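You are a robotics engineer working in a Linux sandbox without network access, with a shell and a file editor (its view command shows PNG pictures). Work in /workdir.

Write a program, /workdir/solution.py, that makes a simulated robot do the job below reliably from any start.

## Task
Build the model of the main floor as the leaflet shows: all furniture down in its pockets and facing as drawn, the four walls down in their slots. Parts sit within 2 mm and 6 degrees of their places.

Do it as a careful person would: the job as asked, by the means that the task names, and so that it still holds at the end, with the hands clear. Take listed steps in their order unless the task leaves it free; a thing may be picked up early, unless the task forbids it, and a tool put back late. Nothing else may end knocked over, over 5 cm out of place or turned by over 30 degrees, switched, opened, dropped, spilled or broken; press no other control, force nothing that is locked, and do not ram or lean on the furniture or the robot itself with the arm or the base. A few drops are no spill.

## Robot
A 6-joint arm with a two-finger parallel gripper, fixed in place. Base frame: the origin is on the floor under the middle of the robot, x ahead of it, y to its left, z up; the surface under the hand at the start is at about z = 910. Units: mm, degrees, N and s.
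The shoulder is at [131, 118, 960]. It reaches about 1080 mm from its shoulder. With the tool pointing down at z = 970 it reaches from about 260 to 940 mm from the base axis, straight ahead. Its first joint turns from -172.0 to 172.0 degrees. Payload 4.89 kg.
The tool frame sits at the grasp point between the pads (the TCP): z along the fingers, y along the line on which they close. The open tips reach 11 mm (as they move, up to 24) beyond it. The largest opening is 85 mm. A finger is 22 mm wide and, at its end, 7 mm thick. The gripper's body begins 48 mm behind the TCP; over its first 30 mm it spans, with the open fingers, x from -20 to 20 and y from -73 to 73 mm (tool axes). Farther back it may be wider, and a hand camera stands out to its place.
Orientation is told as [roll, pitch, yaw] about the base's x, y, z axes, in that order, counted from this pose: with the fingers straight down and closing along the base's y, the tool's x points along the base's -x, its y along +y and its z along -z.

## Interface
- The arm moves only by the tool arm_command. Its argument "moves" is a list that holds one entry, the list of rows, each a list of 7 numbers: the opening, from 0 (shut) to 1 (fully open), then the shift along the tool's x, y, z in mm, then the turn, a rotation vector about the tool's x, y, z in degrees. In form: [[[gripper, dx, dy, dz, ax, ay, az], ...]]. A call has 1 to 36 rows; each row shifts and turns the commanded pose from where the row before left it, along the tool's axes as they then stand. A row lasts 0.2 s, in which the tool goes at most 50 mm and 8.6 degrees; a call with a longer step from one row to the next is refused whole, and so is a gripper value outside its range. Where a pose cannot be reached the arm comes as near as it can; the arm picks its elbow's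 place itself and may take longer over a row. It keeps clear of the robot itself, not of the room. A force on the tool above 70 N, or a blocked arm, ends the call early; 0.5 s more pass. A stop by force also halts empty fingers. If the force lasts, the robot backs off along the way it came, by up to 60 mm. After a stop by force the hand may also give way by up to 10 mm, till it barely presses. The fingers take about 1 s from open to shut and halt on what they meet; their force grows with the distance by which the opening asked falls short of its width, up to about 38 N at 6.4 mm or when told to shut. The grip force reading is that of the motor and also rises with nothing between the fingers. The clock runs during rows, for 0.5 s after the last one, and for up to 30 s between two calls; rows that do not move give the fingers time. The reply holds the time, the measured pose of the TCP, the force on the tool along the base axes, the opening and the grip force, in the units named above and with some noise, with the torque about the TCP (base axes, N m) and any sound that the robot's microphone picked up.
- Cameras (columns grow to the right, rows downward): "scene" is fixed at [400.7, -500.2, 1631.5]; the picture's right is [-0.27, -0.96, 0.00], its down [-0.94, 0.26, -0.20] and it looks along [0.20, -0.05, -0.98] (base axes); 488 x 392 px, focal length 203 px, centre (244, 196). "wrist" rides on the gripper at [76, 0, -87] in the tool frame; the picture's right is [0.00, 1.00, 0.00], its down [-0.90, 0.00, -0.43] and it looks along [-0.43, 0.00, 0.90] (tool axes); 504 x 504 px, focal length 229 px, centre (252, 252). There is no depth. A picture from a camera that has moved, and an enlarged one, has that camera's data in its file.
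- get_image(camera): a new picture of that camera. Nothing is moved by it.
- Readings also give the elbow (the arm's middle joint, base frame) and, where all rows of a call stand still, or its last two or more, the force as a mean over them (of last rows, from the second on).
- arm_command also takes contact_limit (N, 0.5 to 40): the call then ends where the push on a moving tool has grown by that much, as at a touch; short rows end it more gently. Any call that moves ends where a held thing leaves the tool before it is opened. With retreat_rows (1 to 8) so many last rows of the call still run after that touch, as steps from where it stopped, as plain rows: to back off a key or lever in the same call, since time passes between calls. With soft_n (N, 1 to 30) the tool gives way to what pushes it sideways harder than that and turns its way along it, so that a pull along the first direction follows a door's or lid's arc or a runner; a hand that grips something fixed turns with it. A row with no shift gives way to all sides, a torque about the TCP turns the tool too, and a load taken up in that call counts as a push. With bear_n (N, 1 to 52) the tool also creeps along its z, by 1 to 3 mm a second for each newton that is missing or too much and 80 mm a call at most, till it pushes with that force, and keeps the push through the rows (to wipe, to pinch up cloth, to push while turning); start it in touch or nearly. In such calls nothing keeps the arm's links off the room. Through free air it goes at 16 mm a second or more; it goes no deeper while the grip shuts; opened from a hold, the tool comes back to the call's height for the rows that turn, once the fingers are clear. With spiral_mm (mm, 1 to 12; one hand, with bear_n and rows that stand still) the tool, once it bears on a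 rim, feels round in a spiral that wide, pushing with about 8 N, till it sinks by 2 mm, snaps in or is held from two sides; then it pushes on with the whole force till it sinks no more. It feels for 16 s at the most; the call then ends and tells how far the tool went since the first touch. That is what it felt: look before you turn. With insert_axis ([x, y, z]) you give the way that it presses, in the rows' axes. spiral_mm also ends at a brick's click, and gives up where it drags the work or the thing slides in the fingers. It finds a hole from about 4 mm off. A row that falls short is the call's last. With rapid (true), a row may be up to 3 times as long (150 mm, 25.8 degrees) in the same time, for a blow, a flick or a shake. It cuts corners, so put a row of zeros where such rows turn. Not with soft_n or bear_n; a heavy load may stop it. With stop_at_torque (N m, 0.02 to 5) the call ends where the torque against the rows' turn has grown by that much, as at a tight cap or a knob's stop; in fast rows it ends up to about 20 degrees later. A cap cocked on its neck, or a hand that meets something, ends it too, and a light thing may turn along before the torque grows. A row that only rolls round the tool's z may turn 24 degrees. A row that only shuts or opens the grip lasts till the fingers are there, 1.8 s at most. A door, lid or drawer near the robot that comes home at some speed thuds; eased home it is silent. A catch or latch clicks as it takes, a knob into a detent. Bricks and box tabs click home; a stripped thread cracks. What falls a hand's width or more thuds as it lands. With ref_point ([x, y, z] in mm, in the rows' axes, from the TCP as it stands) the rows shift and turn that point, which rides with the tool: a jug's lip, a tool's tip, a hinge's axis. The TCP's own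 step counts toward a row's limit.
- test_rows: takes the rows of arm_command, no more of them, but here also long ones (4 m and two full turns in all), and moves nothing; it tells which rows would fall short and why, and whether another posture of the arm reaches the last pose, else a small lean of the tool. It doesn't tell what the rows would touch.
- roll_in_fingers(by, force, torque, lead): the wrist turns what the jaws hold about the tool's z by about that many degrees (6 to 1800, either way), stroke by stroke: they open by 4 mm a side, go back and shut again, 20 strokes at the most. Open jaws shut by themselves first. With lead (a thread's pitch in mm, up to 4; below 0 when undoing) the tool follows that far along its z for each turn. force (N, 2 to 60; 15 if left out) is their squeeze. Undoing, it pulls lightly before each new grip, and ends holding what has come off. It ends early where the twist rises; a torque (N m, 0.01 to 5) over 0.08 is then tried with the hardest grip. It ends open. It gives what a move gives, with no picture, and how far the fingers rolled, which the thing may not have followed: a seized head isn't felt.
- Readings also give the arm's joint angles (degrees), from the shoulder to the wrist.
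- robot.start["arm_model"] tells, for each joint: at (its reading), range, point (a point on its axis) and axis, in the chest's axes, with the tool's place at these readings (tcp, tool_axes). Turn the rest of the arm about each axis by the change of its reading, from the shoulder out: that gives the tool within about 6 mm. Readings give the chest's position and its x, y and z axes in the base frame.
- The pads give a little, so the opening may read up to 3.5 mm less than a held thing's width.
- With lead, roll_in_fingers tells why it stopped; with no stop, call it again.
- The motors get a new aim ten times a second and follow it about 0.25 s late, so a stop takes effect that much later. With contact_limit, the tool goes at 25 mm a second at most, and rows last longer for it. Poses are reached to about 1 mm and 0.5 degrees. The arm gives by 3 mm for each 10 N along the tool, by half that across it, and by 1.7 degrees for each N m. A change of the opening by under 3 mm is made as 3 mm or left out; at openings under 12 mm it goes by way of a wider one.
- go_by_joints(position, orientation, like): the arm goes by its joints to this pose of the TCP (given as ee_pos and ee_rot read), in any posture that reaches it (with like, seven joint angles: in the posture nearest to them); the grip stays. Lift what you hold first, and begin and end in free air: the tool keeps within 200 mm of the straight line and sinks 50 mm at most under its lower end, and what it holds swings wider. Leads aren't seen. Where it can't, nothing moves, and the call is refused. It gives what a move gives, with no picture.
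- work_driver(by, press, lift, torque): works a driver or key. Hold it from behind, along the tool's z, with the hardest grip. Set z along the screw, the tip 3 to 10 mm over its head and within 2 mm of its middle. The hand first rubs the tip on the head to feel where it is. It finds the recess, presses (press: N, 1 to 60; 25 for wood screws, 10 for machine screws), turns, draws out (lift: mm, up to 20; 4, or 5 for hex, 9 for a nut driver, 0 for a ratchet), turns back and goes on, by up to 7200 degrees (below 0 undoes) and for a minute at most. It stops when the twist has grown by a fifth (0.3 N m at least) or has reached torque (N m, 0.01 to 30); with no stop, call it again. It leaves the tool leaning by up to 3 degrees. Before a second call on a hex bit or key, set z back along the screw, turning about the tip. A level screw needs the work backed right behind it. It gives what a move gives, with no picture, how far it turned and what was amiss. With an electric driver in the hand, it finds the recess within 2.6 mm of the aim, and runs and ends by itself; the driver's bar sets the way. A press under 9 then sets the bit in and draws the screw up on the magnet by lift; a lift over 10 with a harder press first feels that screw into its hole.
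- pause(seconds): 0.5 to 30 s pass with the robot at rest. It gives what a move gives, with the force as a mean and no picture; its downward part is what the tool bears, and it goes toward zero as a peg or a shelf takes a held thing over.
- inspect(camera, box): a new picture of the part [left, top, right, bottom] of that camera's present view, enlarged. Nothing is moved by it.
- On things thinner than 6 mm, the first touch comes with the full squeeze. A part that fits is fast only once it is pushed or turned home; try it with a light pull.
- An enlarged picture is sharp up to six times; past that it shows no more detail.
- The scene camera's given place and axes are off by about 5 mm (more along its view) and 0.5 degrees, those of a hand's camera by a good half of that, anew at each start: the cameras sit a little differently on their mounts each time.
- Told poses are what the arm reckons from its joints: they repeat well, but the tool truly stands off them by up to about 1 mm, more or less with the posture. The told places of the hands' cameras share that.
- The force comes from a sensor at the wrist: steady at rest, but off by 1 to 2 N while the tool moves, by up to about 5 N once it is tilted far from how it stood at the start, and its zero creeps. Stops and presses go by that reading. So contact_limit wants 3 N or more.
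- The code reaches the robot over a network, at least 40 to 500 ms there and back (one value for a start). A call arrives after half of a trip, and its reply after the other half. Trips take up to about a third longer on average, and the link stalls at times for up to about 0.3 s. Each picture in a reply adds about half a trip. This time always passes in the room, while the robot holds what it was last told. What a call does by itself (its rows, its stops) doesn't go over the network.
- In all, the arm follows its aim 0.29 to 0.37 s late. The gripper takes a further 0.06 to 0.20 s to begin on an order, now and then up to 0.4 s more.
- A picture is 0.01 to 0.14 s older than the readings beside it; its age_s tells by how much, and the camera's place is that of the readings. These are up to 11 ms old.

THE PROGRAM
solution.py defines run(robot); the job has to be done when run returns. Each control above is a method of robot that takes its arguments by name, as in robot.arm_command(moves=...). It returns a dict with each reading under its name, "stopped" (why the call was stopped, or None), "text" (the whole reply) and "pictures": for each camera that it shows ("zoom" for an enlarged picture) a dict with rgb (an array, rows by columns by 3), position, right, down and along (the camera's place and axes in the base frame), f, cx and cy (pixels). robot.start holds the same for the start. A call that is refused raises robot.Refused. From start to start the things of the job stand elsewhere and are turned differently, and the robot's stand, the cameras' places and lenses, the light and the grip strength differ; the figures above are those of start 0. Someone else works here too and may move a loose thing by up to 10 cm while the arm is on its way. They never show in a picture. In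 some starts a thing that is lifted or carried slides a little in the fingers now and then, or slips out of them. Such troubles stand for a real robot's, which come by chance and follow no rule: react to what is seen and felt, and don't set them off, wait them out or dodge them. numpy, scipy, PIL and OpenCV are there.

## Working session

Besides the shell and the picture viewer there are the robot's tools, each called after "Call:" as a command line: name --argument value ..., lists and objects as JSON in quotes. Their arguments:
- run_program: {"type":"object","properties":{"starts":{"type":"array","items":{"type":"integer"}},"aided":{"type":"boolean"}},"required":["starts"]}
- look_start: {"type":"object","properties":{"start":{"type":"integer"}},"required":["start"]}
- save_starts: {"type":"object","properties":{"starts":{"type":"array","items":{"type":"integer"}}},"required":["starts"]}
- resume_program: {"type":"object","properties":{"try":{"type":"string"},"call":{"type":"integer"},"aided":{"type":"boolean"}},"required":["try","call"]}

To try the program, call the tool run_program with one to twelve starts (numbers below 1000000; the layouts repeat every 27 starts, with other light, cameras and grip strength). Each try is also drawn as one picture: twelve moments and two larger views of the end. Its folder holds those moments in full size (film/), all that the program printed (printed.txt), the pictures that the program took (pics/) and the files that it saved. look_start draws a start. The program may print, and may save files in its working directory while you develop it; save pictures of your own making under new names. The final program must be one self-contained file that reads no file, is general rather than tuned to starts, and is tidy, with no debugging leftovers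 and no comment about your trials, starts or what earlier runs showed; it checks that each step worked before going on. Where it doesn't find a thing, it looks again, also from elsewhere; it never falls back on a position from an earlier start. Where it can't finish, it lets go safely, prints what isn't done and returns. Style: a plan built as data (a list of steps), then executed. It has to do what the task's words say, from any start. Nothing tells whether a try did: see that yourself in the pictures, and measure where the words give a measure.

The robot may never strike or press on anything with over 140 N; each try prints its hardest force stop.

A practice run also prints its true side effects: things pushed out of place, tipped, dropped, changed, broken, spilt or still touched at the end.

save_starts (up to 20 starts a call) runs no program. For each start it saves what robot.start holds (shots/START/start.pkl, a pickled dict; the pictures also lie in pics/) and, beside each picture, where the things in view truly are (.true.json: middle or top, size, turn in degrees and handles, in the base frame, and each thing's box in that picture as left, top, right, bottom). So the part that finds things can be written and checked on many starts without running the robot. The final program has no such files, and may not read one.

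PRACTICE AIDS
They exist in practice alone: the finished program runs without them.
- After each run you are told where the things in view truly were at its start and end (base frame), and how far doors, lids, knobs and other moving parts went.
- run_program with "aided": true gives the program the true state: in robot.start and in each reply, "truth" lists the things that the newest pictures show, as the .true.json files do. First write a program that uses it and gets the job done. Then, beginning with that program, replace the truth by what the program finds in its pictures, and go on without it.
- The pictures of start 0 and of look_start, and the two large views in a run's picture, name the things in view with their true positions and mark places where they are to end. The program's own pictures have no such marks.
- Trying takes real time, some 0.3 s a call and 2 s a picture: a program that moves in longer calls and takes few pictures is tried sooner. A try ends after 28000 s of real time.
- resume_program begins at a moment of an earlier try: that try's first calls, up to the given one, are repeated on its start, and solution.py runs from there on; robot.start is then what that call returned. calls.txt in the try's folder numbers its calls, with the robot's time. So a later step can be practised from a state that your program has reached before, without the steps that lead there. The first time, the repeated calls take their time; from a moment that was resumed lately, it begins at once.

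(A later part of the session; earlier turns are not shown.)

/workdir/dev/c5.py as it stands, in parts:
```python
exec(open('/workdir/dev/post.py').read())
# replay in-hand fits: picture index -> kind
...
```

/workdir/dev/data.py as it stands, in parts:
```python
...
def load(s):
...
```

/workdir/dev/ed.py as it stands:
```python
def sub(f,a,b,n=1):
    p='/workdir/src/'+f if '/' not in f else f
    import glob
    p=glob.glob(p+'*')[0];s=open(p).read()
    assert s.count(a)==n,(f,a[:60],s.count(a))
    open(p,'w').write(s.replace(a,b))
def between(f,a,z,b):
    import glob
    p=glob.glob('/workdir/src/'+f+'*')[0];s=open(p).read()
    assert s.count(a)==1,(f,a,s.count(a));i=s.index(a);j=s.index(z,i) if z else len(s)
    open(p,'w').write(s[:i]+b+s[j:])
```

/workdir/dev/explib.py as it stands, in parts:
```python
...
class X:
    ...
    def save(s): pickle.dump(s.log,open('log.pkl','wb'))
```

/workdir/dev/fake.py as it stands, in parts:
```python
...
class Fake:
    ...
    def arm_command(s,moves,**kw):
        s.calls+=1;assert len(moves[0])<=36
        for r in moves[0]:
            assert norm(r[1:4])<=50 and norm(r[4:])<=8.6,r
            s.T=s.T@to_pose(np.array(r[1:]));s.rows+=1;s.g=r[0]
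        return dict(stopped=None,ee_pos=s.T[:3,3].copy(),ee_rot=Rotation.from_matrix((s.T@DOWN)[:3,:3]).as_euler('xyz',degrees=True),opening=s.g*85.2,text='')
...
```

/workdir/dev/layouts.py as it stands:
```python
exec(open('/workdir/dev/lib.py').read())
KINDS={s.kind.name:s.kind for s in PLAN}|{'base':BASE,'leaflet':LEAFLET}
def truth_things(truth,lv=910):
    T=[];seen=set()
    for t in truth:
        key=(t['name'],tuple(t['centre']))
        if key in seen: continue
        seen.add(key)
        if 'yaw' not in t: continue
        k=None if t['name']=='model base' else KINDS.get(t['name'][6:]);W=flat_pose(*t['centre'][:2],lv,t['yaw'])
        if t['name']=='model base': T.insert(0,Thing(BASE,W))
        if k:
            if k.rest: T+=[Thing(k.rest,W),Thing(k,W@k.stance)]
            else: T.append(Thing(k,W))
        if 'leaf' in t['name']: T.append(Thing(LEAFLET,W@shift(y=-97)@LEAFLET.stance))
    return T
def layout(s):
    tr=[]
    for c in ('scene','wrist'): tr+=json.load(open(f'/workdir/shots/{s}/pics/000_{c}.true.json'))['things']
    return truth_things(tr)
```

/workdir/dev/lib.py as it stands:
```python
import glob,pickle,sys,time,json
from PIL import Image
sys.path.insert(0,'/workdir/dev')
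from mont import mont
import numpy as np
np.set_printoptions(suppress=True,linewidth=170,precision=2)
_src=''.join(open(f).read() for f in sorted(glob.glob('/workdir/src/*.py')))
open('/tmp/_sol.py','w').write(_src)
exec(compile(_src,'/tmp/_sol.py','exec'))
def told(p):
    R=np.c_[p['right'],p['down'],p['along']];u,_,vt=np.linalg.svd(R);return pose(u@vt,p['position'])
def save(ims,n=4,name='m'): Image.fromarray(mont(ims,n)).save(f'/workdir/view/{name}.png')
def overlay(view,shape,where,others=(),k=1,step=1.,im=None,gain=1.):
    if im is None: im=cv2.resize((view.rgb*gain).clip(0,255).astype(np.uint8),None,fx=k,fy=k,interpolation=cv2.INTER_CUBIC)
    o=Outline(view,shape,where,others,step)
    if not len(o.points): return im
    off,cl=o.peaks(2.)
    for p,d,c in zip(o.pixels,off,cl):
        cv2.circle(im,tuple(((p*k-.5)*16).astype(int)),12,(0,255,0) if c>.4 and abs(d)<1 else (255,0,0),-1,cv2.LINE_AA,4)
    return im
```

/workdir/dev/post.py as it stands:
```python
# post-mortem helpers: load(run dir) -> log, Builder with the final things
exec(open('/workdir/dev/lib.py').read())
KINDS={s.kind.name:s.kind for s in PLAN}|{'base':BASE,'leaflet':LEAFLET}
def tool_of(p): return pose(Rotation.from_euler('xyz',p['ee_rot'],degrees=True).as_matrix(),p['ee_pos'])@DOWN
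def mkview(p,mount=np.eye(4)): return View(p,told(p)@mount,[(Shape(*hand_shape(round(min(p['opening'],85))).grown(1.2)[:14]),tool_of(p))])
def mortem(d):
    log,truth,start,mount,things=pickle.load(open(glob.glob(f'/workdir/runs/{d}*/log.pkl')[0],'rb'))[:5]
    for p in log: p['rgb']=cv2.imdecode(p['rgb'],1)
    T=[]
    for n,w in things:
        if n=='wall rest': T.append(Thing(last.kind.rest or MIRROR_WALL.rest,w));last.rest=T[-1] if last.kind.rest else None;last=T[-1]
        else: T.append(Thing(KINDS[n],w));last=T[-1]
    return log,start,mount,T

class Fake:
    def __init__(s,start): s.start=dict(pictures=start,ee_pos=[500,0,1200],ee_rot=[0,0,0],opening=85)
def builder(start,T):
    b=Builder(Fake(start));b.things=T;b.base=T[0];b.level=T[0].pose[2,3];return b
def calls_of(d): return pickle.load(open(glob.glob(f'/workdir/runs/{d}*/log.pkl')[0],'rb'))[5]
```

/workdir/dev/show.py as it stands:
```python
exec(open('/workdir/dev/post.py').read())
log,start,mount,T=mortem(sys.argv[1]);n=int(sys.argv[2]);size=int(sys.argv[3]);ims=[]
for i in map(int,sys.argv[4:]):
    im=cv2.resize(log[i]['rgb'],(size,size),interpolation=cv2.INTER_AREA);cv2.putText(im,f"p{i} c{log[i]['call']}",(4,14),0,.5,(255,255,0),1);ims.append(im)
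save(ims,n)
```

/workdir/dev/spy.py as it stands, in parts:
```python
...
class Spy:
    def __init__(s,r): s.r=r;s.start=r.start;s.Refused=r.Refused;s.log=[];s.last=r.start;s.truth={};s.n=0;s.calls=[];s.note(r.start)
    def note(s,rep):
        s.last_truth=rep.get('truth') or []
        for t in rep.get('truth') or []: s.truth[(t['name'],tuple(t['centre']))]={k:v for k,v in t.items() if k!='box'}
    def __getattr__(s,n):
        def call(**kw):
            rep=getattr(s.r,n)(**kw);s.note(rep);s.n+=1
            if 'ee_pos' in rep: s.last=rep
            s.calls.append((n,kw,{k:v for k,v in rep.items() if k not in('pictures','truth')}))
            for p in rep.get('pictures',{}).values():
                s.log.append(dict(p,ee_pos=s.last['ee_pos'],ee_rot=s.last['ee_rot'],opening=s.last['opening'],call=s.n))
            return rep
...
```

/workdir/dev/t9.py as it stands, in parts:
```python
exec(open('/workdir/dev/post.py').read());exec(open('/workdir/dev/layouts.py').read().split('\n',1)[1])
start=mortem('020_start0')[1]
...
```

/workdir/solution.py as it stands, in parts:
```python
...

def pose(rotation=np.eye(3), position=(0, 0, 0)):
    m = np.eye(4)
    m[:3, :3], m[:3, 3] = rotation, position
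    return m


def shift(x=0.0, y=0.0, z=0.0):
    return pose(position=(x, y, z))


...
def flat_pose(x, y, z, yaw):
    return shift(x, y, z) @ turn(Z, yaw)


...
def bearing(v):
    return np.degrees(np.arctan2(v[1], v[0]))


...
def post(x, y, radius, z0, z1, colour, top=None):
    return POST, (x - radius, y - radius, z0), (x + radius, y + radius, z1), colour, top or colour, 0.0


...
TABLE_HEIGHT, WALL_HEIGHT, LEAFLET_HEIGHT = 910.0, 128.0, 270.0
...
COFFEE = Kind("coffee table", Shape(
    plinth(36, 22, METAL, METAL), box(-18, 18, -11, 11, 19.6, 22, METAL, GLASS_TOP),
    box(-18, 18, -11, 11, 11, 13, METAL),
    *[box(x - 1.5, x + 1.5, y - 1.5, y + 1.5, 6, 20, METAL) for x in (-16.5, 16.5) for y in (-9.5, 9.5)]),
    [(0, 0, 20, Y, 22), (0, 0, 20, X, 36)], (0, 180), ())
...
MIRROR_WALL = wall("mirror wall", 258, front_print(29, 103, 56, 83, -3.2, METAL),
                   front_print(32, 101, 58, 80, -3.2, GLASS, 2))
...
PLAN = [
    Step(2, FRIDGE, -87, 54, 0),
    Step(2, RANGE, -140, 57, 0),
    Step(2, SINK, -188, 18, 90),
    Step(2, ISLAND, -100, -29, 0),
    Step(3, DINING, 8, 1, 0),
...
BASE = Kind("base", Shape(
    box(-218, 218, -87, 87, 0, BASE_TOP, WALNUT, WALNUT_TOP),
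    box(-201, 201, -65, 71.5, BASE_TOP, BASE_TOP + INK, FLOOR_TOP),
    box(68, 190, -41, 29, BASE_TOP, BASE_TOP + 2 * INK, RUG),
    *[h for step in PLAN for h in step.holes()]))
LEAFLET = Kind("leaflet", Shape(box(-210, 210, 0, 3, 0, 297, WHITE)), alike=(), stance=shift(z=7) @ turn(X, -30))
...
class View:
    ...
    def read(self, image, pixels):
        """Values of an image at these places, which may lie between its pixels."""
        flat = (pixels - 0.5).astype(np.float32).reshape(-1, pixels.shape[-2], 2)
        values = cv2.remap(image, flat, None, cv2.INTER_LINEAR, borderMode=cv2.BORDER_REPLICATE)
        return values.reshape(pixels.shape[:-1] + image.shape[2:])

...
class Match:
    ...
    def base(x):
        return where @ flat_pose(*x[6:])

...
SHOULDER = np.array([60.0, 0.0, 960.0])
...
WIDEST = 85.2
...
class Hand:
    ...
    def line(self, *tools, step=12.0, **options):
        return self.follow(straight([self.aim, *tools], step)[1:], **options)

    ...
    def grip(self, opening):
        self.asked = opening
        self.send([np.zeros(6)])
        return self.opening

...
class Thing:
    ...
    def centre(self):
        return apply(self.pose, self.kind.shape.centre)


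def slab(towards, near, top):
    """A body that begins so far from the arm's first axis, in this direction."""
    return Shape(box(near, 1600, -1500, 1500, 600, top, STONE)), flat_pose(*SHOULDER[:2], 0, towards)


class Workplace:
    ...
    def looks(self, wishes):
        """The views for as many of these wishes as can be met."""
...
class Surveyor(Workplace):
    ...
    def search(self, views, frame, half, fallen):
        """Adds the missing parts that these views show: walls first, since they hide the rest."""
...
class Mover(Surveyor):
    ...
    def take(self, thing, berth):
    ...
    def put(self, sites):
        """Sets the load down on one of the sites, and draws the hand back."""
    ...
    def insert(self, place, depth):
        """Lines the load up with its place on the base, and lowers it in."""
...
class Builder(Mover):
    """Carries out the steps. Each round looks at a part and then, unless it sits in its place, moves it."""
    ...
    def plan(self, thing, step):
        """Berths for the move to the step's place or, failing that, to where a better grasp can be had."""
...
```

View /workdir/view/m.png

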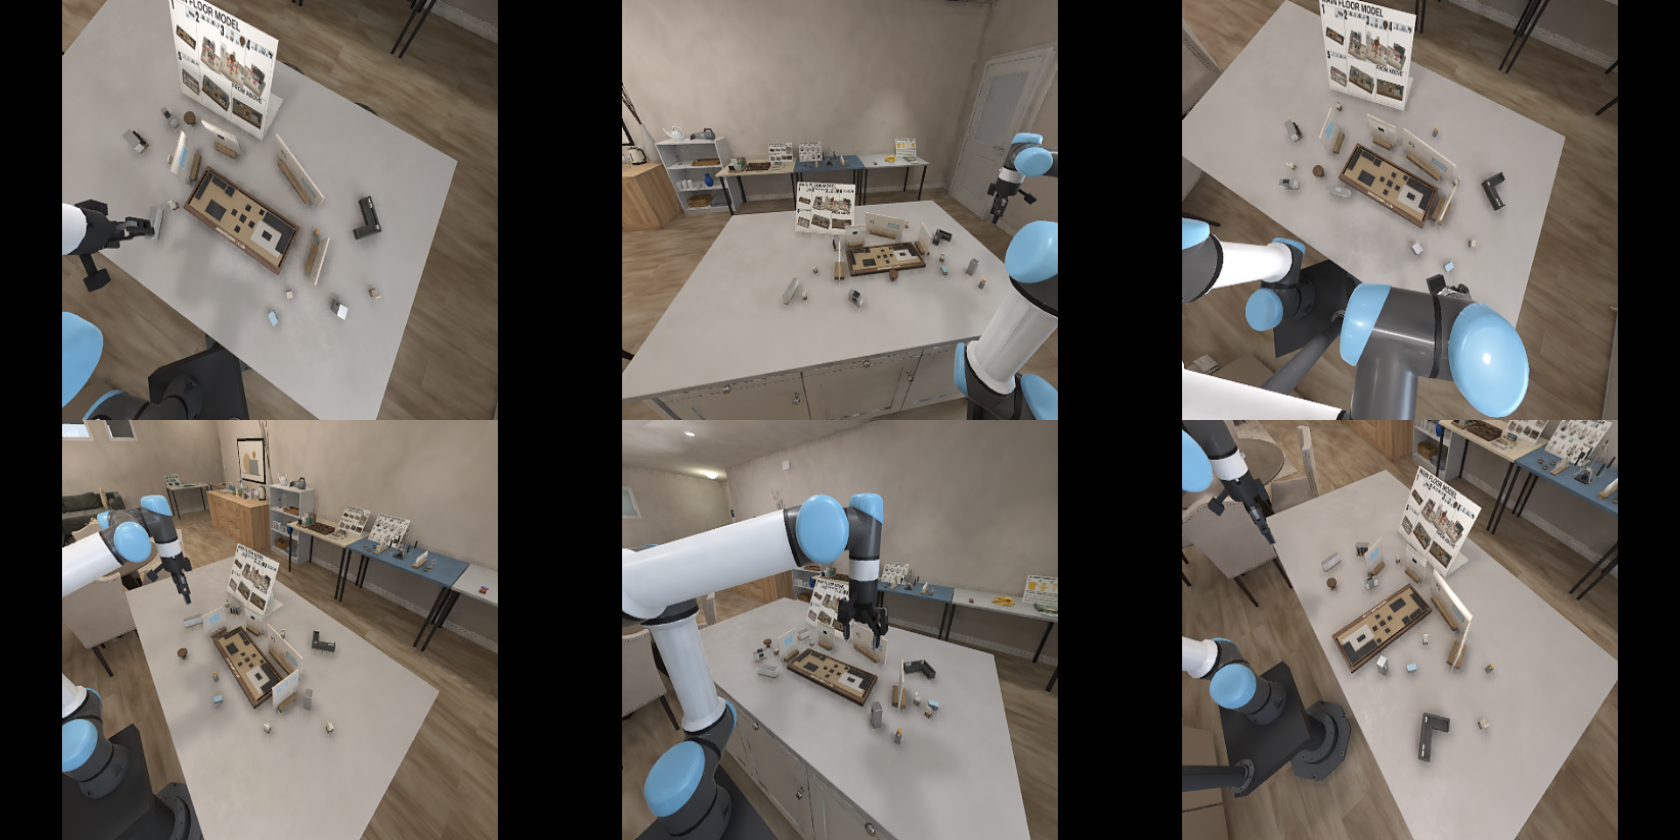

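```bash
cd /workdir && cat > dev/states.py <<'E'
# writes dev/_states.py: the builder's state at the wall phase of the 022 runs
exec(open('/workdir/dev/post.py').read());exec(open('/workdir/dev/layouts.py').read().split('\n',1)[1])
import re
out=[]
for s in (0,4,11,15,29,35):
    d=f'022_start{s}';log,start,mount,T=mortem(d);txt=open(f'/workdir/runs/{d}/full.txt').read();calls=calls_of(d)
    n=int(re.search(r'\[(\d+) p\d+ \d+s\] examine \d \S+ mirror wall',txt)[1])
    things=[(t.kind.name,t.pose.round(5).tolist(),None) for t in T[:2]]
    for i,x in enumerate(PLAN):
        if x.kind.rest:
            m=re.search(r'examine 1 \S+ '+x.kind.name+r' \[\s*(\S+)\s+(\S+)\s+\S+\] yaw (\S+)',txt);v=[float(a) for a in m.groups()]
            if s==0 and x.kind is MIRROR_WALL: v=[631,-630,-157]
            things.append((x.kind.name,(flat_pose(v[0],v[1],T[0].pose[2,3],v[2])@x.kind.stance).round(5).tolist(),None))
        elif not(s==11 and x.kind is COFFEE): things.append((x.kind.name,(T[0].pose@x.place).round(5).tolist(),i))
        else: things.append((x.kind.name,[t for t in T if t.kind is COFFEE][0].pose.round(5).tolist(),None))
    p=log[0];ee=[c[2]['ee_pos'] for c in calls[:n] if 'ee_pos' in c[2]][-1]
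    e=re.search(r'edge \[\s*(\S+)\s+(\S+)\s*\]',txt)
    out.append(dict(name=d,n=n,ee=ee,things=things,mount=mount.round(6).tolist(),edge=(float(e[1]),float(e[2])),lens=(inv(tool_of(p))@told(p)).round(6).tolist(),focal=start['wrist']['f'],scene=list(map(float,start['scene']['position']))))
    print(d,n,ee)
open('/workdir/dev/_states.py','w').write('STATES='+repr(out)+'\n')
E
OMP_NUM_THREADS=1 python3 dev/states.py
cat > dev/resume.py <<'E'
def restore(robot):
    r=robot.pause(seconds=.5);S=min(STATES,key=lambda s:norm(np.subtract(s['ee'],r['ee_pos'])))
    cam=dict(right=X,down=Y,along=Z,position=S['scene'],f=S['focal'])
    robot.start=dict(r,pictures=dict(wrist=cam,scene=cam))
    b=Builder(robot);h=b.hand;h.lens=np.array(S['lens']);h.mount=np.array(S['mount']);h.asked=h.opening;b.edge=S['edge']
    K=KINDS|{'base':BASE,'leaflet':LEAFLET}
    for n,w,i in S['things']:
        t=Thing(K[n],np.array(w));t.pose[:3,:3]=Rotation.from_matrix(t.pose[:3,:3]).as_matrix();b.things.append(t)
        if i is not None: t.step,t.measured,t.known=PLAN[i],True,True
        if t.kind.rest: t.rest=Thing(t.kind.rest,t.pose@inv(t.kind.stance));b.things.append(t.rest)
    b.base=b.things[0];b.level=b.base.pose[2,3];b.survey=lambda:None;b.name=S['name']
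    return b
def let_go(b,spy,rng,at=None):
    """Practice only: the next carry opens the fingers part of the way along."""
    def hook(kw):
        rows=[list(r) for r in kw['moves'][0]];k=int((rng.uniform(0,1) if at is None else at)*max(len(rows)-2,1))
        g=min(1,(b.grasp.width+12)/WIDEST)
        rows=rows[:k]+[[g]+r[1:] for r in rows[k:k+2]]
        spy.hook=None;spy.arm_command(moves=[rows]);spy.arm_command(moves=[[[g]+[0]*6]*2])
        r=spy.arm_command(moves=[[[0.]+[0]*6]]);print(f'   LET GO {b.load.kind.name} row {k}/{len(kw["moves"][0])}')
        return dict(r,stopped='the held thing left the tool (practice)')
    spy.hook=hook
E
python3 - <<'E'
import sys;sys.path.insert(0,'/workdir/dev')
from ed import sub
sub('/workdir/dev/spy.py',"s.calls=[];s.note(r.start)","s.calls=[];s.hook=None;s.note(r.start)")
sub('/workdir/dev/spy.py',"            rep=getattr(s.r,n)(**kw)","            if n=='arm_command' and s.hook: return s.hook(kw)\n            rep=getattr(s.r,n)(**kw)")
sub('/workdir/dev/spy.py',"call=s.n))","call=s.n,truth=[t for t in s.last_truth if 'wall' in t['name']]))")
E
cat > dev/p_wall.py <<'E'
def run(robot):
    robot=Spy(robot);b=restore(robot);h=b.hand;rng=np.random.default_rng(int(b.name[9:])+1);drops=[]
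    for step in [PLAN[i] for i in (14,15,13,12)]:
        try:
            t=[t for t in b.things if t.kind is step.kind][0];t.known=True
            src,tgt=b.plan(t,step);b.take(t,src);let_go(b,robot,rng);b.put([tgt.site])
        except Trouble as e:
            print(step.kind.name,e)
            if b.load: break
            if not b.fallen: continue
            b.fallen=None;b.things.remove(t);h.grip(40);h.line(shift(z=60)@h.tool);n=len(robot.log)
            spot,out=np.r_[t.centre[:2],b.level],bearing(t.centre-SHOULDER)
            b.unseen=[slab(*b.edge,b.level+WALL_HEIGHT)]
            b.looks((spot,200,380,20,[out+a]) for a in (0,120,240));b.unseen=[]
            tr=[x for p in robot.log[n:] for x in p['truth'] if x['name'][6:]==t.kind.name]
            print('  from',t.centre.round(),round(bearing(t.pose[:,0])),{k:v for k,v in tr[-1].items() if k not in('box','name','size')} if tr else None)
            drops.append((t.kind.name,t.pose,list(range(n,len(robot.log)))))
    for p in robot.log: p['rgb']=cv2.imencode('.jpg',p['rgb'],[1,97])[1]
    pickle.dump((robot.log,drops,robot.start['pictures'],b.hand.mount,[(t.kind.name,t.pose) for t in b.things],robot.calls),open('log.pkl','wb'))
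E
cp solution.py dev/solution_022.py; cat src/*.py dev/spy.py dev/_states.py dev/resume.py dev/p_wall.py > solution.py; sed -n '369,373p' runs/022_start4/calls.txt | cut -c1-150
```

```text
022_start0 365 [562.4, -348.0, 1214.7]
022_start4 371 [654.7, -239.9, 1215.0]
022_start11 467 [456.8, -473.8, 1205.8]
022_start15 427 [677.0, -5.6, 1216.1]
022_start29 343 [629.9, -26.6, 1214.7]
022_start35 405 [609.2, -50.4, 1215.5]
369 1127.1 s inspect
370 1129.8 s arm_command
371 1130.2 s inspect
372 1140.5 s arm_command
373 1141.0 s inspect
```

Call:
resume_program --try "022_start29" --call 343 --aided true

```text
start 29: the program ran to its end; ended at 1044 s after 66 calls; force stops 0; side effects: none; picture: runs/023_start29/film.png
truly, at the start (base frame, mm): model base middle [645.0, -56.0, 920.0], turned -88.0 degrees; model sink counter middle [472.0, 208.0, 935.0], turned 107.0 degrees; model range middle [527.0, 345.0, 935.0], turned -19.0 degrees; model fridge middle [532.0, -348.0, 947.0], turned -132.0 degrees; model island middle [822.0, 300.0, 931.0], turned 168.0 degrees; model dining table middle [622.0, 407.0, 928.0], turned -130.0 degrees; model chair middle [707.0, -461.0, 931.0], turned -4.0 degrees; model chair middle [675.0, -510.0, 931.0], turned 72.0 degrees; model chair middle [603.0, 307.0, 931.0], turned 27.0 degrees; model chair middle [780.0, 187.0, 931.0], turned -9.0 degrees; model sofa middle [885.0, -430.0, 929.0], turned -45.0 degrees; model coffee table middle [722.0, -520.0, 921.0], turned -78.0 degrees; model lamp table middle [516.0, -438.0, 933.0], turned -86.0 degrees; model mirror wall middle [897.0, -145.0, 977.0], turned -108.0 degrees; model cupboard wall middle [825.0, 104.0, 977.0], turned -97.0 degrees;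 model wide window wall middle [631.0, 222.0, 977.0], turned 0.0 degrees
truly, at the end (base frame, mm): model base middle [646.0, -56.0, 920.0], turned -88.0 degrees; model sink counter middle [656.0, 132.0, 949.0], turned 2.0 degrees; model range middle [697.0, 86.0, 949.0], turned -88.0 degrees; model fridge middle [697.0, 33.0, 961.0], turned -88.0 degrees; model island middle [613.0, 42.0, 945.0], turned -88.0 degrees; model dining table middle [647.0, -64.0, 942.0], turned 180.0 degrees; model chair middle [648.0, -104.0, 945.0], turned -178.0 degrees; model chair middle [607.0, -65.0, 945.0], turned 93.0 degrees; model chair middle [645.0, -24.0, 945.0], turned 2.0 degrees; model chair middle [687.0, -62.0, 945.0], turned -88.0 degrees; model sofa middle [673.0, -194.0, 943.0], turned -88.0 degrees; model coffee table middle [649.0, -174.0, 935.0], turned -88.0 degrees; model lamp table middle [702.0, -116.0, 947.0], turned 2.0 degrees; model mirror wall middle [786.0, -133.0, 933.0], turned -88.0 degrees; model cupboard wall middle [830.0, 102.0, 977.0], turned -97.0 degrees; model wide window wall middle [650.0, 167.0, 964.0], turned 6.0 degrees
   LET GO wide window wall row 0/4
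wide window wall it slipped out of the fingers
  from [ 641.  173. 1015.] 2 {'centre': [650.0, 167.0, 964.0], 'yaw': 6.0, 'tilt': 59, 'foot_top_z': [929.0, 998.0]}
   LET GO three window wall row 2/7
three window wall it slipped out of the fingers
  from [ 645. -288. 1014.] 4 None
   LET GO cupboard wall row 0/6
cupboard wall it slipped out of the fingers
  from [ 775.   90. 1014.] -92 {'centre': [830.0, 102.0, 977.0], 'yaw': -97.0, 'tilt': 6, 'foot_top_z': [916.0, 1038.0]}
   LET GO mirror wall row 2/7
mirror wall it slipped out of the fingers
  from [ 765. -126. 1014.] -91 {'centre': [786.0, -133.0, 933.0], 'yaw': -88.0, 'tilt': 90, 'foot_top_z': [930.0, 936.0]}
```

```bash
cd /workdir && ls runs | tail -3 && cat runs/023_start29/printed.txt && OMP_NUM_THREADS=1 python3 dev/show.py 023_start29 5 320 $(python3 -c "
import pickle
d=pickle.load(open('/workdir/runs/023_start29/log.pkl','rb'))[1]
print(*[i for x in d for i in x[2]])")
```

```text
022_start35
022_start4
023_start29
   LET GO wide window wall row 0/4
wide window wall it slipped out of the fingers
  from [ 641.  173. 1015.] 2 {'centre': [650.0, 167.0, 964.0], 'yaw': 6.0, 'tilt': 59, 'foot_top_z': [929.0, 998.0]}
   LET GO three window wall row 2/7
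three window wall it slipped out of the fingers
  from [ 645. -288. 1014.] 4 None
   LET GO cupboard wall row 0/6
cupboard wall it slipped out of the fingers
  from [ 775.   90. 1014.] -92 {'centre': [830.0, 102.0, 977.0], 'yaw': -97.0, 'tilt': 6, 'foot_top_z': [916.0, 1038.0]}
   LET GO mirror wall row 2/7
mirror wall it slipped out of the fingers
  from [ 765. -126. 1014.] -91 {'centre': [786.0, -133.0, 933.0], 'yaw': -88.0, 'tilt': 90, 'foot_top_z': [930.0, 936.0]}
```

View /workdir/view/m.png

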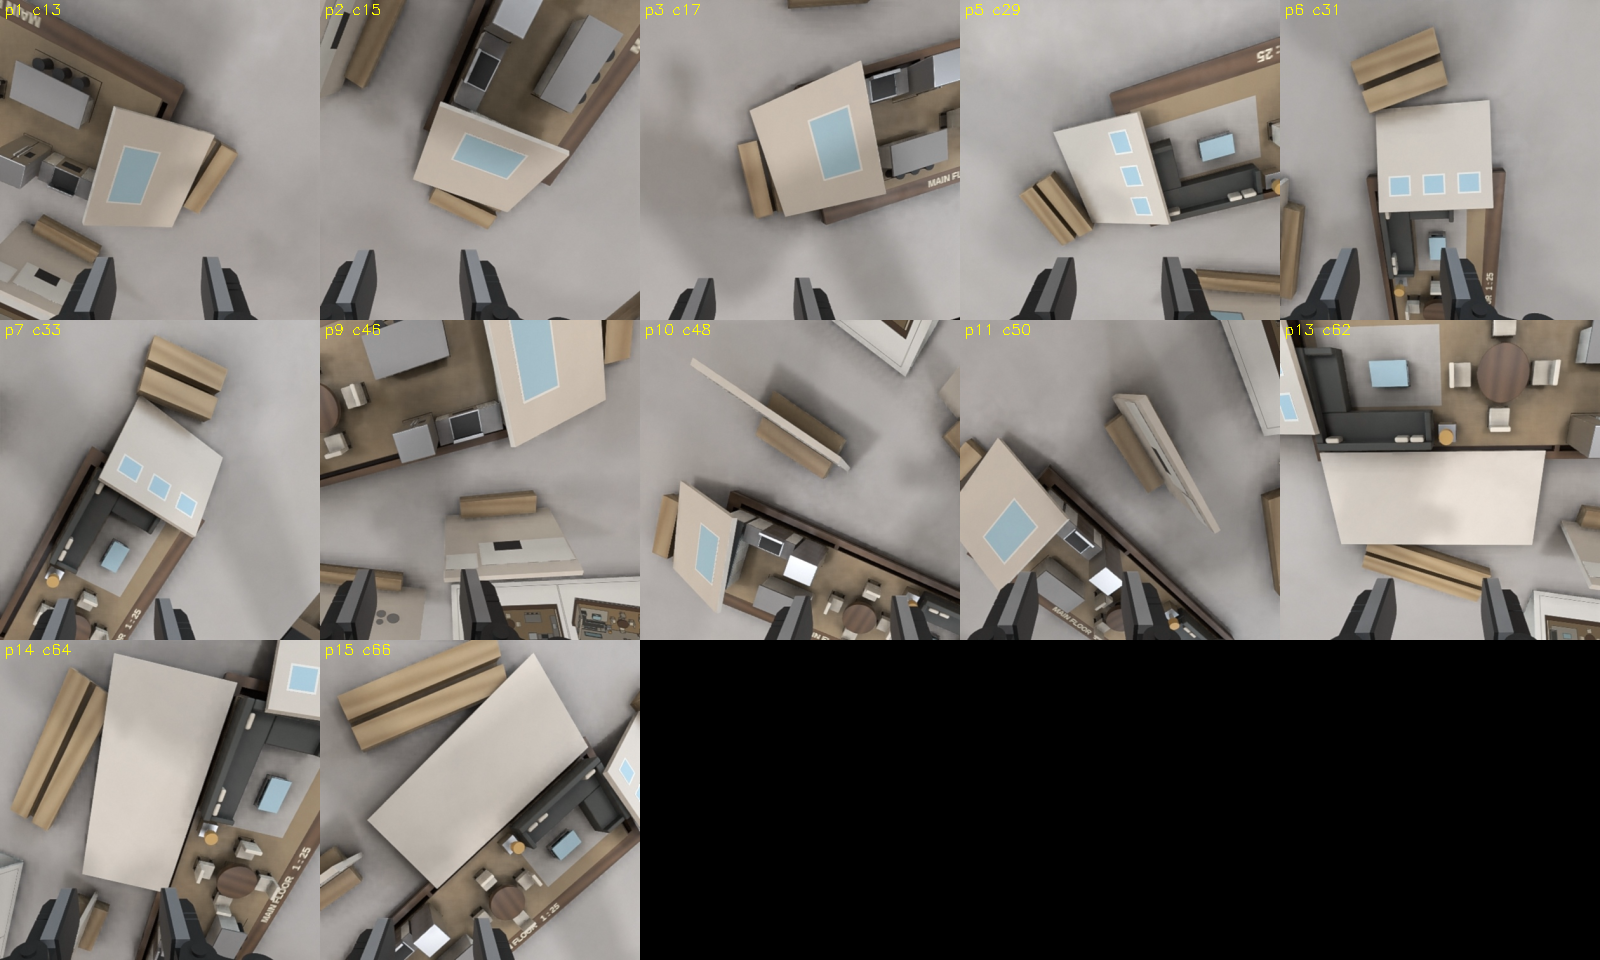

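Call:
resume_program --try "022_start4" --call 371 --aided true

```text
start 4: the program ran to its end; ended at 1292 s after 63 calls; force stops 0; side effects: none; picture: runs/024_start4/film.png
truly, at the start (base frame, mm): model base middle [659.0, -272.0, 920.0], turned -135.0 degrees; model sink counter middle [935.0, 197.0, 935.0], turned -70.0 degrees; model range middle [663.0, 33.0, 935.0], turned 180.0 degrees; model fridge middle [240.0, -480.0, 947.0], turned 66.0 degrees; model island middle [946.0, -177.0, 931.0], turned 140.0 degrees; model dining table middle [565.0, -184.0, 928.0], turned 138.0 degrees; model chair middle [644.0, -640.0, 931.0], turned -154.0 degrees; model chair middle [381.0, -473.0, 931.0], turned -167.0 degrees; model chair middle [867.0, 169.0, 931.0], turned 142.0 degrees; model chair middle [924.0, 38.0, 931.0], turned 72.0 degrees; model sofa middle [409.0, -644.0, 929.0], turned -90.0 degrees; model coffee table middle [357.0, -396.0, 921.0], turned 125.0 degrees; model lamp table middle [190.0, -418.0, 933.0], turned 69.0 degrees; model mirror wall middle [756.0, -463.0, 977.0], turned -161.0 degrees; model cupboard wall middle [860.0, -265.0, 977.0], turned -134.0 degrees; model wide window wall middle [818.0, -44.0, 977.0], turned -53.0 degrees
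truly, at the end (base frame, mm): model base middle [659.0, -272.0, 920.0], turned -135.0 degrees; model sink counter middle [804.0, -152.0, 949.0], turned -45.0 degrees; model range middle [798.0, -213.0, 949.0], turned -135.0 degrees; model fridge middle [759.0, -248.0, 961.0], turned -136.0 degrees; model island middle [709.0, -181.0, 945.0], turned -135.0 degrees; model dining table middle [654.0, -279.0, 942.0], turned 136.0 degrees; model chair middle [683.0, -307.0, 945.0], turned -134.0 degrees; model chair middle [682.0, -250.0, 945.0], turned -44.0 degrees; model chair middle [626.0, -251.0, 945.0], turned 45.0 degrees; model chair middle [627.0, -307.0, 945.0], turned 136.0 degrees; model sofa middle [578.0, -387.0, 943.0], turned -135.0 degrees; model coffee table middle [576.0, -356.0, 935.0], turned -135.0 degrees; model lamp table middle [652.0, -353.0, 949.0], turned 135.0 degrees; model mirror wall middle [695.0, -384.0, 949.0], turned -145.0 degrees; model cupboard wall middle [860.0, -265.0, 977.0], turned -135.0 degrees; model wide window wall middle [816.0, -136.0, 964.0], turned -47.0 degrees
   LET GO wide window wall row 3/6
wide window wall it slipped out of the fingers
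  from [ 828. -127. 1013.] 135 {'centre': [816.0, -136.0, 964.0], 'yaw': -47.0, 'tilt': 30, 'foot_top_z': [910.0, 1018.0]}
   LET GO three window wall row 2/5
three window wall it slipped out of the fingers
  from [ 495. -421. 1013.] 135 None
cupboard wall it slipped out of the fingers
  from [ 859. -265. 1013.] -134 {'centre': [860.0, -265.0, 977.0], 'yaw': -135.0, 'tilt': 0, 'foot_top_z': [916.0, 1038.0]}
   LET GO mirror wall row 3/9
mirror wall it slipped out of the fingers
  from [ 703. -396. 1013.] -141 {'centre': [695.0, -384.0, 949.0], 'yaw': -145.0, 'tilt': 61, 'foot_top_z': [910.0, 989.0]}
```

Call:
resume_program --try "022_start15" --call 427 --aided true

```text
start 15: the program ran to its end; ended at 1210 s after 25 calls; force stops 0; side effects: fm end is still touched; picture: runs/025_start15/film.png
truly, at the start (base frame, mm): model base middle [694.0, -32.0, 920.0], turned -92.0 degrees; model sink counter middle [586.0, 402.0, 935.0], turned 168.0 degrees; model range middle [736.0, 357.0, 935.0], turned -21.0 degrees; model fridge middle [782.0, -378.0, 947.0], turned 36.0 degrees; model island middle [837.0, 334.0, 931.0], turned -55.0 degrees; model dining table middle [457.0, 199.0, 928.0], turned -151.0 degrees; model chair middle [783.0, -495.0, 931.0], turned 69.0 degrees; model chair middle [598.0, -341.0, 931.0], turned 107.0 degrees; model chair middle [819.0, 421.0, 931.0], turned -84.0 degrees; model chair middle [942.0, -29.0, 931.0], turned -53.0 degrees; model sofa middle [1083.0, -211.0, 929.0], turned 128.0 degrees; model coffee table middle [498.0, -121.0, 921.0], turned -24.0 degrees; model lamp table middle [533.0, -23.0, 933.0], turned -174.0 degrees; model mirror wall middle [839.0, -152.0, 977.0], turned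 -91.0 degrees; model cupboard wall middle [845.0, 116.0, 977.0], turned -78.0 degrees; model wide window wall middle [666.0, 246.0, 977.0], turned 2.0 degrees
truly, at the end (base frame, mm): model base middle [694.0, -34.0, 920.0], turned -92.0 degrees; model fridge middle [752.0, 51.0, 961.0], turned -93.0 degrees; model dining table middle [695.0, -42.0, 942.0], turned 177.0 degrees; model chair middle [693.0, -81.0, 945.0], turned 178.0 degrees; model chair middle [696.0, -2.0, 945.0], turned -2.0 degrees; model chair middle [655.0, -40.0, 945.0], turned 87.0 degrees; model chair middle [735.0, -44.0, 945.0], turned -92.0 degrees; model sofa middle [711.0, -173.0, 943.0], turned -92.0 degrees; model coffee table middle [688.0, -152.0, 935.0], turned 88.0 degrees; model lamp table middle [747.0, -98.0, 947.0], turned -92.0 degrees; model mirror wall middle [839.0, -152.0, 977.0], turned -91.0 degrees; model cupboard wall middle [845.0, 116.0, 977.0], turned -78.0 degrees; model three window wall middle [634.0, -266.0, 982.0], turned -1.0 degrees; wall rest middle [724.0, -303.0, 920.0], turned -3.0 degrees; wall rest middle [839.0, -152.0, 920.0], turned -91.0 degrees; wall rest middle [845.0, 116.0, 920.0], turned -78.0 degrees
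   LET GO wide window wall row 1/5
wide window wall it slipped out of the fingers
  from [ 705.  194. 1016.] -2 {'centre': [597.0, 181.0, 929.0], 'yaw': 1.0, 'tilt': 89, 'foot_top_z': [910.0, 947.0]}
   LET GO three window wall row 1/5
three window wall the arm did not get there: the held thing left the tool (practice)
```

Call:
resume_program --try "022_start35" --call 405 --aided true

```text
start 35: the program ran to its end; ended at 1241 s after 68 calls; force stops 0; side effects: none; picture: runs/026_start35/film.png
truly, at the start (base frame, mm): model base middle [624.0, -80.0, 920.0], turned -179.0 degrees; model sink counter middle [573.0, 363.0, 935.0], turned -170.0 degrees; model range middle [682.0, 123.0, 935.0], turned 174.0 degrees; model fridge middle [520.0, -232.0, 947.0], turned 25.0 degrees; model island middle [756.0, 338.0, 931.0], turned -38.0 degrees; model dining table middle [518.0, 232.0, 928.0], turned -22.0 degrees; model chair middle [727.0, -252.0, 931.0], turned -29.0 degrees; model chair middle [709.0, -588.0, 931.0], turned 166.0 degrees; model chair middle [882.0, 168.0, 931.0], turned 77.0 degrees; model sofa middle [543.0, -516.0, 929.0], turned 42.0 degrees; model coffee table middle [614.0, -299.0, 921.0], turned 157.0 degrees; model lamp table middle [866.0, -488.0, 933.0], turned -106.0 degrees; model mirror wall middle [898.0, -205.0, 977.0], turned -96.0 degrees; model cupboard wall middle [904.0, 46.0, 977.0], turned -84.0 degrees; model wide window wall middle [755.0, 197.0, 977.0], turned 18.0 degrees; model three window wall middle [800.0, -371.0, 977.0], turned 25.0 degrees
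truly, at the end (base frame, mm): model base middle [624.0, -80.0, 920.0], turned -179.0 degrees; model sink counter middle [812.0, -96.0, 949.0], turned -89.0 degrees; model range middle [765.0, -136.0, 949.0], turned -179.0 degrees; model fridge middle [712.0, -134.0, 961.0], turned -179.0 degrees; model island middle [724.0, -50.0, 945.0], turned -180.0 degrees; model dining table middle [616.0, -81.0, 942.0], turned -89.0 degrees; model chair middle [617.0, -121.0, 945.0], turned -179.0 degrees; model chair middle [616.0, -42.0, 945.0], turned 0.0 degrees; model chair middle [576.0, -81.0, 945.0], turned 91.0 degrees; model chair middle [656.0, -81.0, 945.0], turned -89.0 degrees; model sofa middle [486.0, -105.0, 943.0], turned -179.0 degrees; model coffee table middle [506.0, -80.0, 935.0], turned -179.0 degrees; model lamp table middle [563.0, -136.0, 947.0], turned -89.0 degrees; model mirror wall middle [834.0, -290.0, 933.0], turned -124.0 degrees; model cupboard wall middle [739.0, -235.0, 930.0], turned -173.0 degrees; model wide window wall middle [787.0, 83.0, 913.0], turned -2.0 degrees
   LET GO wide window wall row 5/30
wide window wall it slipped out of the fingers
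  from [ 777.  132. 1014.] -7 {'centre': [787.0, 83.0, 913.0], 'yaw': -2.0, 'tilt': 90, 'foot_top_z': [910.0, 916.0]}
   LET GO three window wall row 10/28
three window wall it slipped out of the fingers
  from [ 529. -307. 1013.] -34 {'centre': [599.0, -273.0, 913.0], 'yaw': -21.0, 'tilt': 90, 'foot_top_z': [910.0, 916.0]}
   LET GO cupboard wall row 25/30
cupboard wall it slipped out of the fingers
  from [ 743. -170. 1016.] -179 {'centre': [797.0, -178.0, 971.0], 'yaw': -175.0, 'tilt': 0, 'foot_top_z': [910.0, 1032.0]}
   LET GO mirror wall row 9/26
mirror wall it slipped out of the fingers
  from [ 756. -285. 1014.] -126 {'centre': [834.0, -290.0, 933.0], 'yaw': -124.0, 'tilt': 90, 'foot_top_z': [930.0, 936.0]}
```

```bash
cd /workdir && cat > dev/drops.py <<'E'
exec(open('/workdir/dev/post.py').read())
ims=[]
for d in sys.argv[1:]:
    log,start,mount,T=mortem(d);drops=pickle.load(open(glob.glob(f'/workdir/runs/{d}*/log.pkl')[0],'rb'))[1]
    for name,w,ps in drops:
        for i in ps[:2]:
            im=cv2.resize(log[i]['rgb'],(280,280),interpolation=cv2.INTER_AREA);cv2.putText(im,f"{d[:3]} p{i} {name[:6]}",(4,14),0,.5,(255,255,0),1);ims.append(im)
save(ims,6)
E
OMP_NUM_THREADS=1 python3 dev/drops.py 024_start4 025_start15 026_start35
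```

```text
(no output)
```

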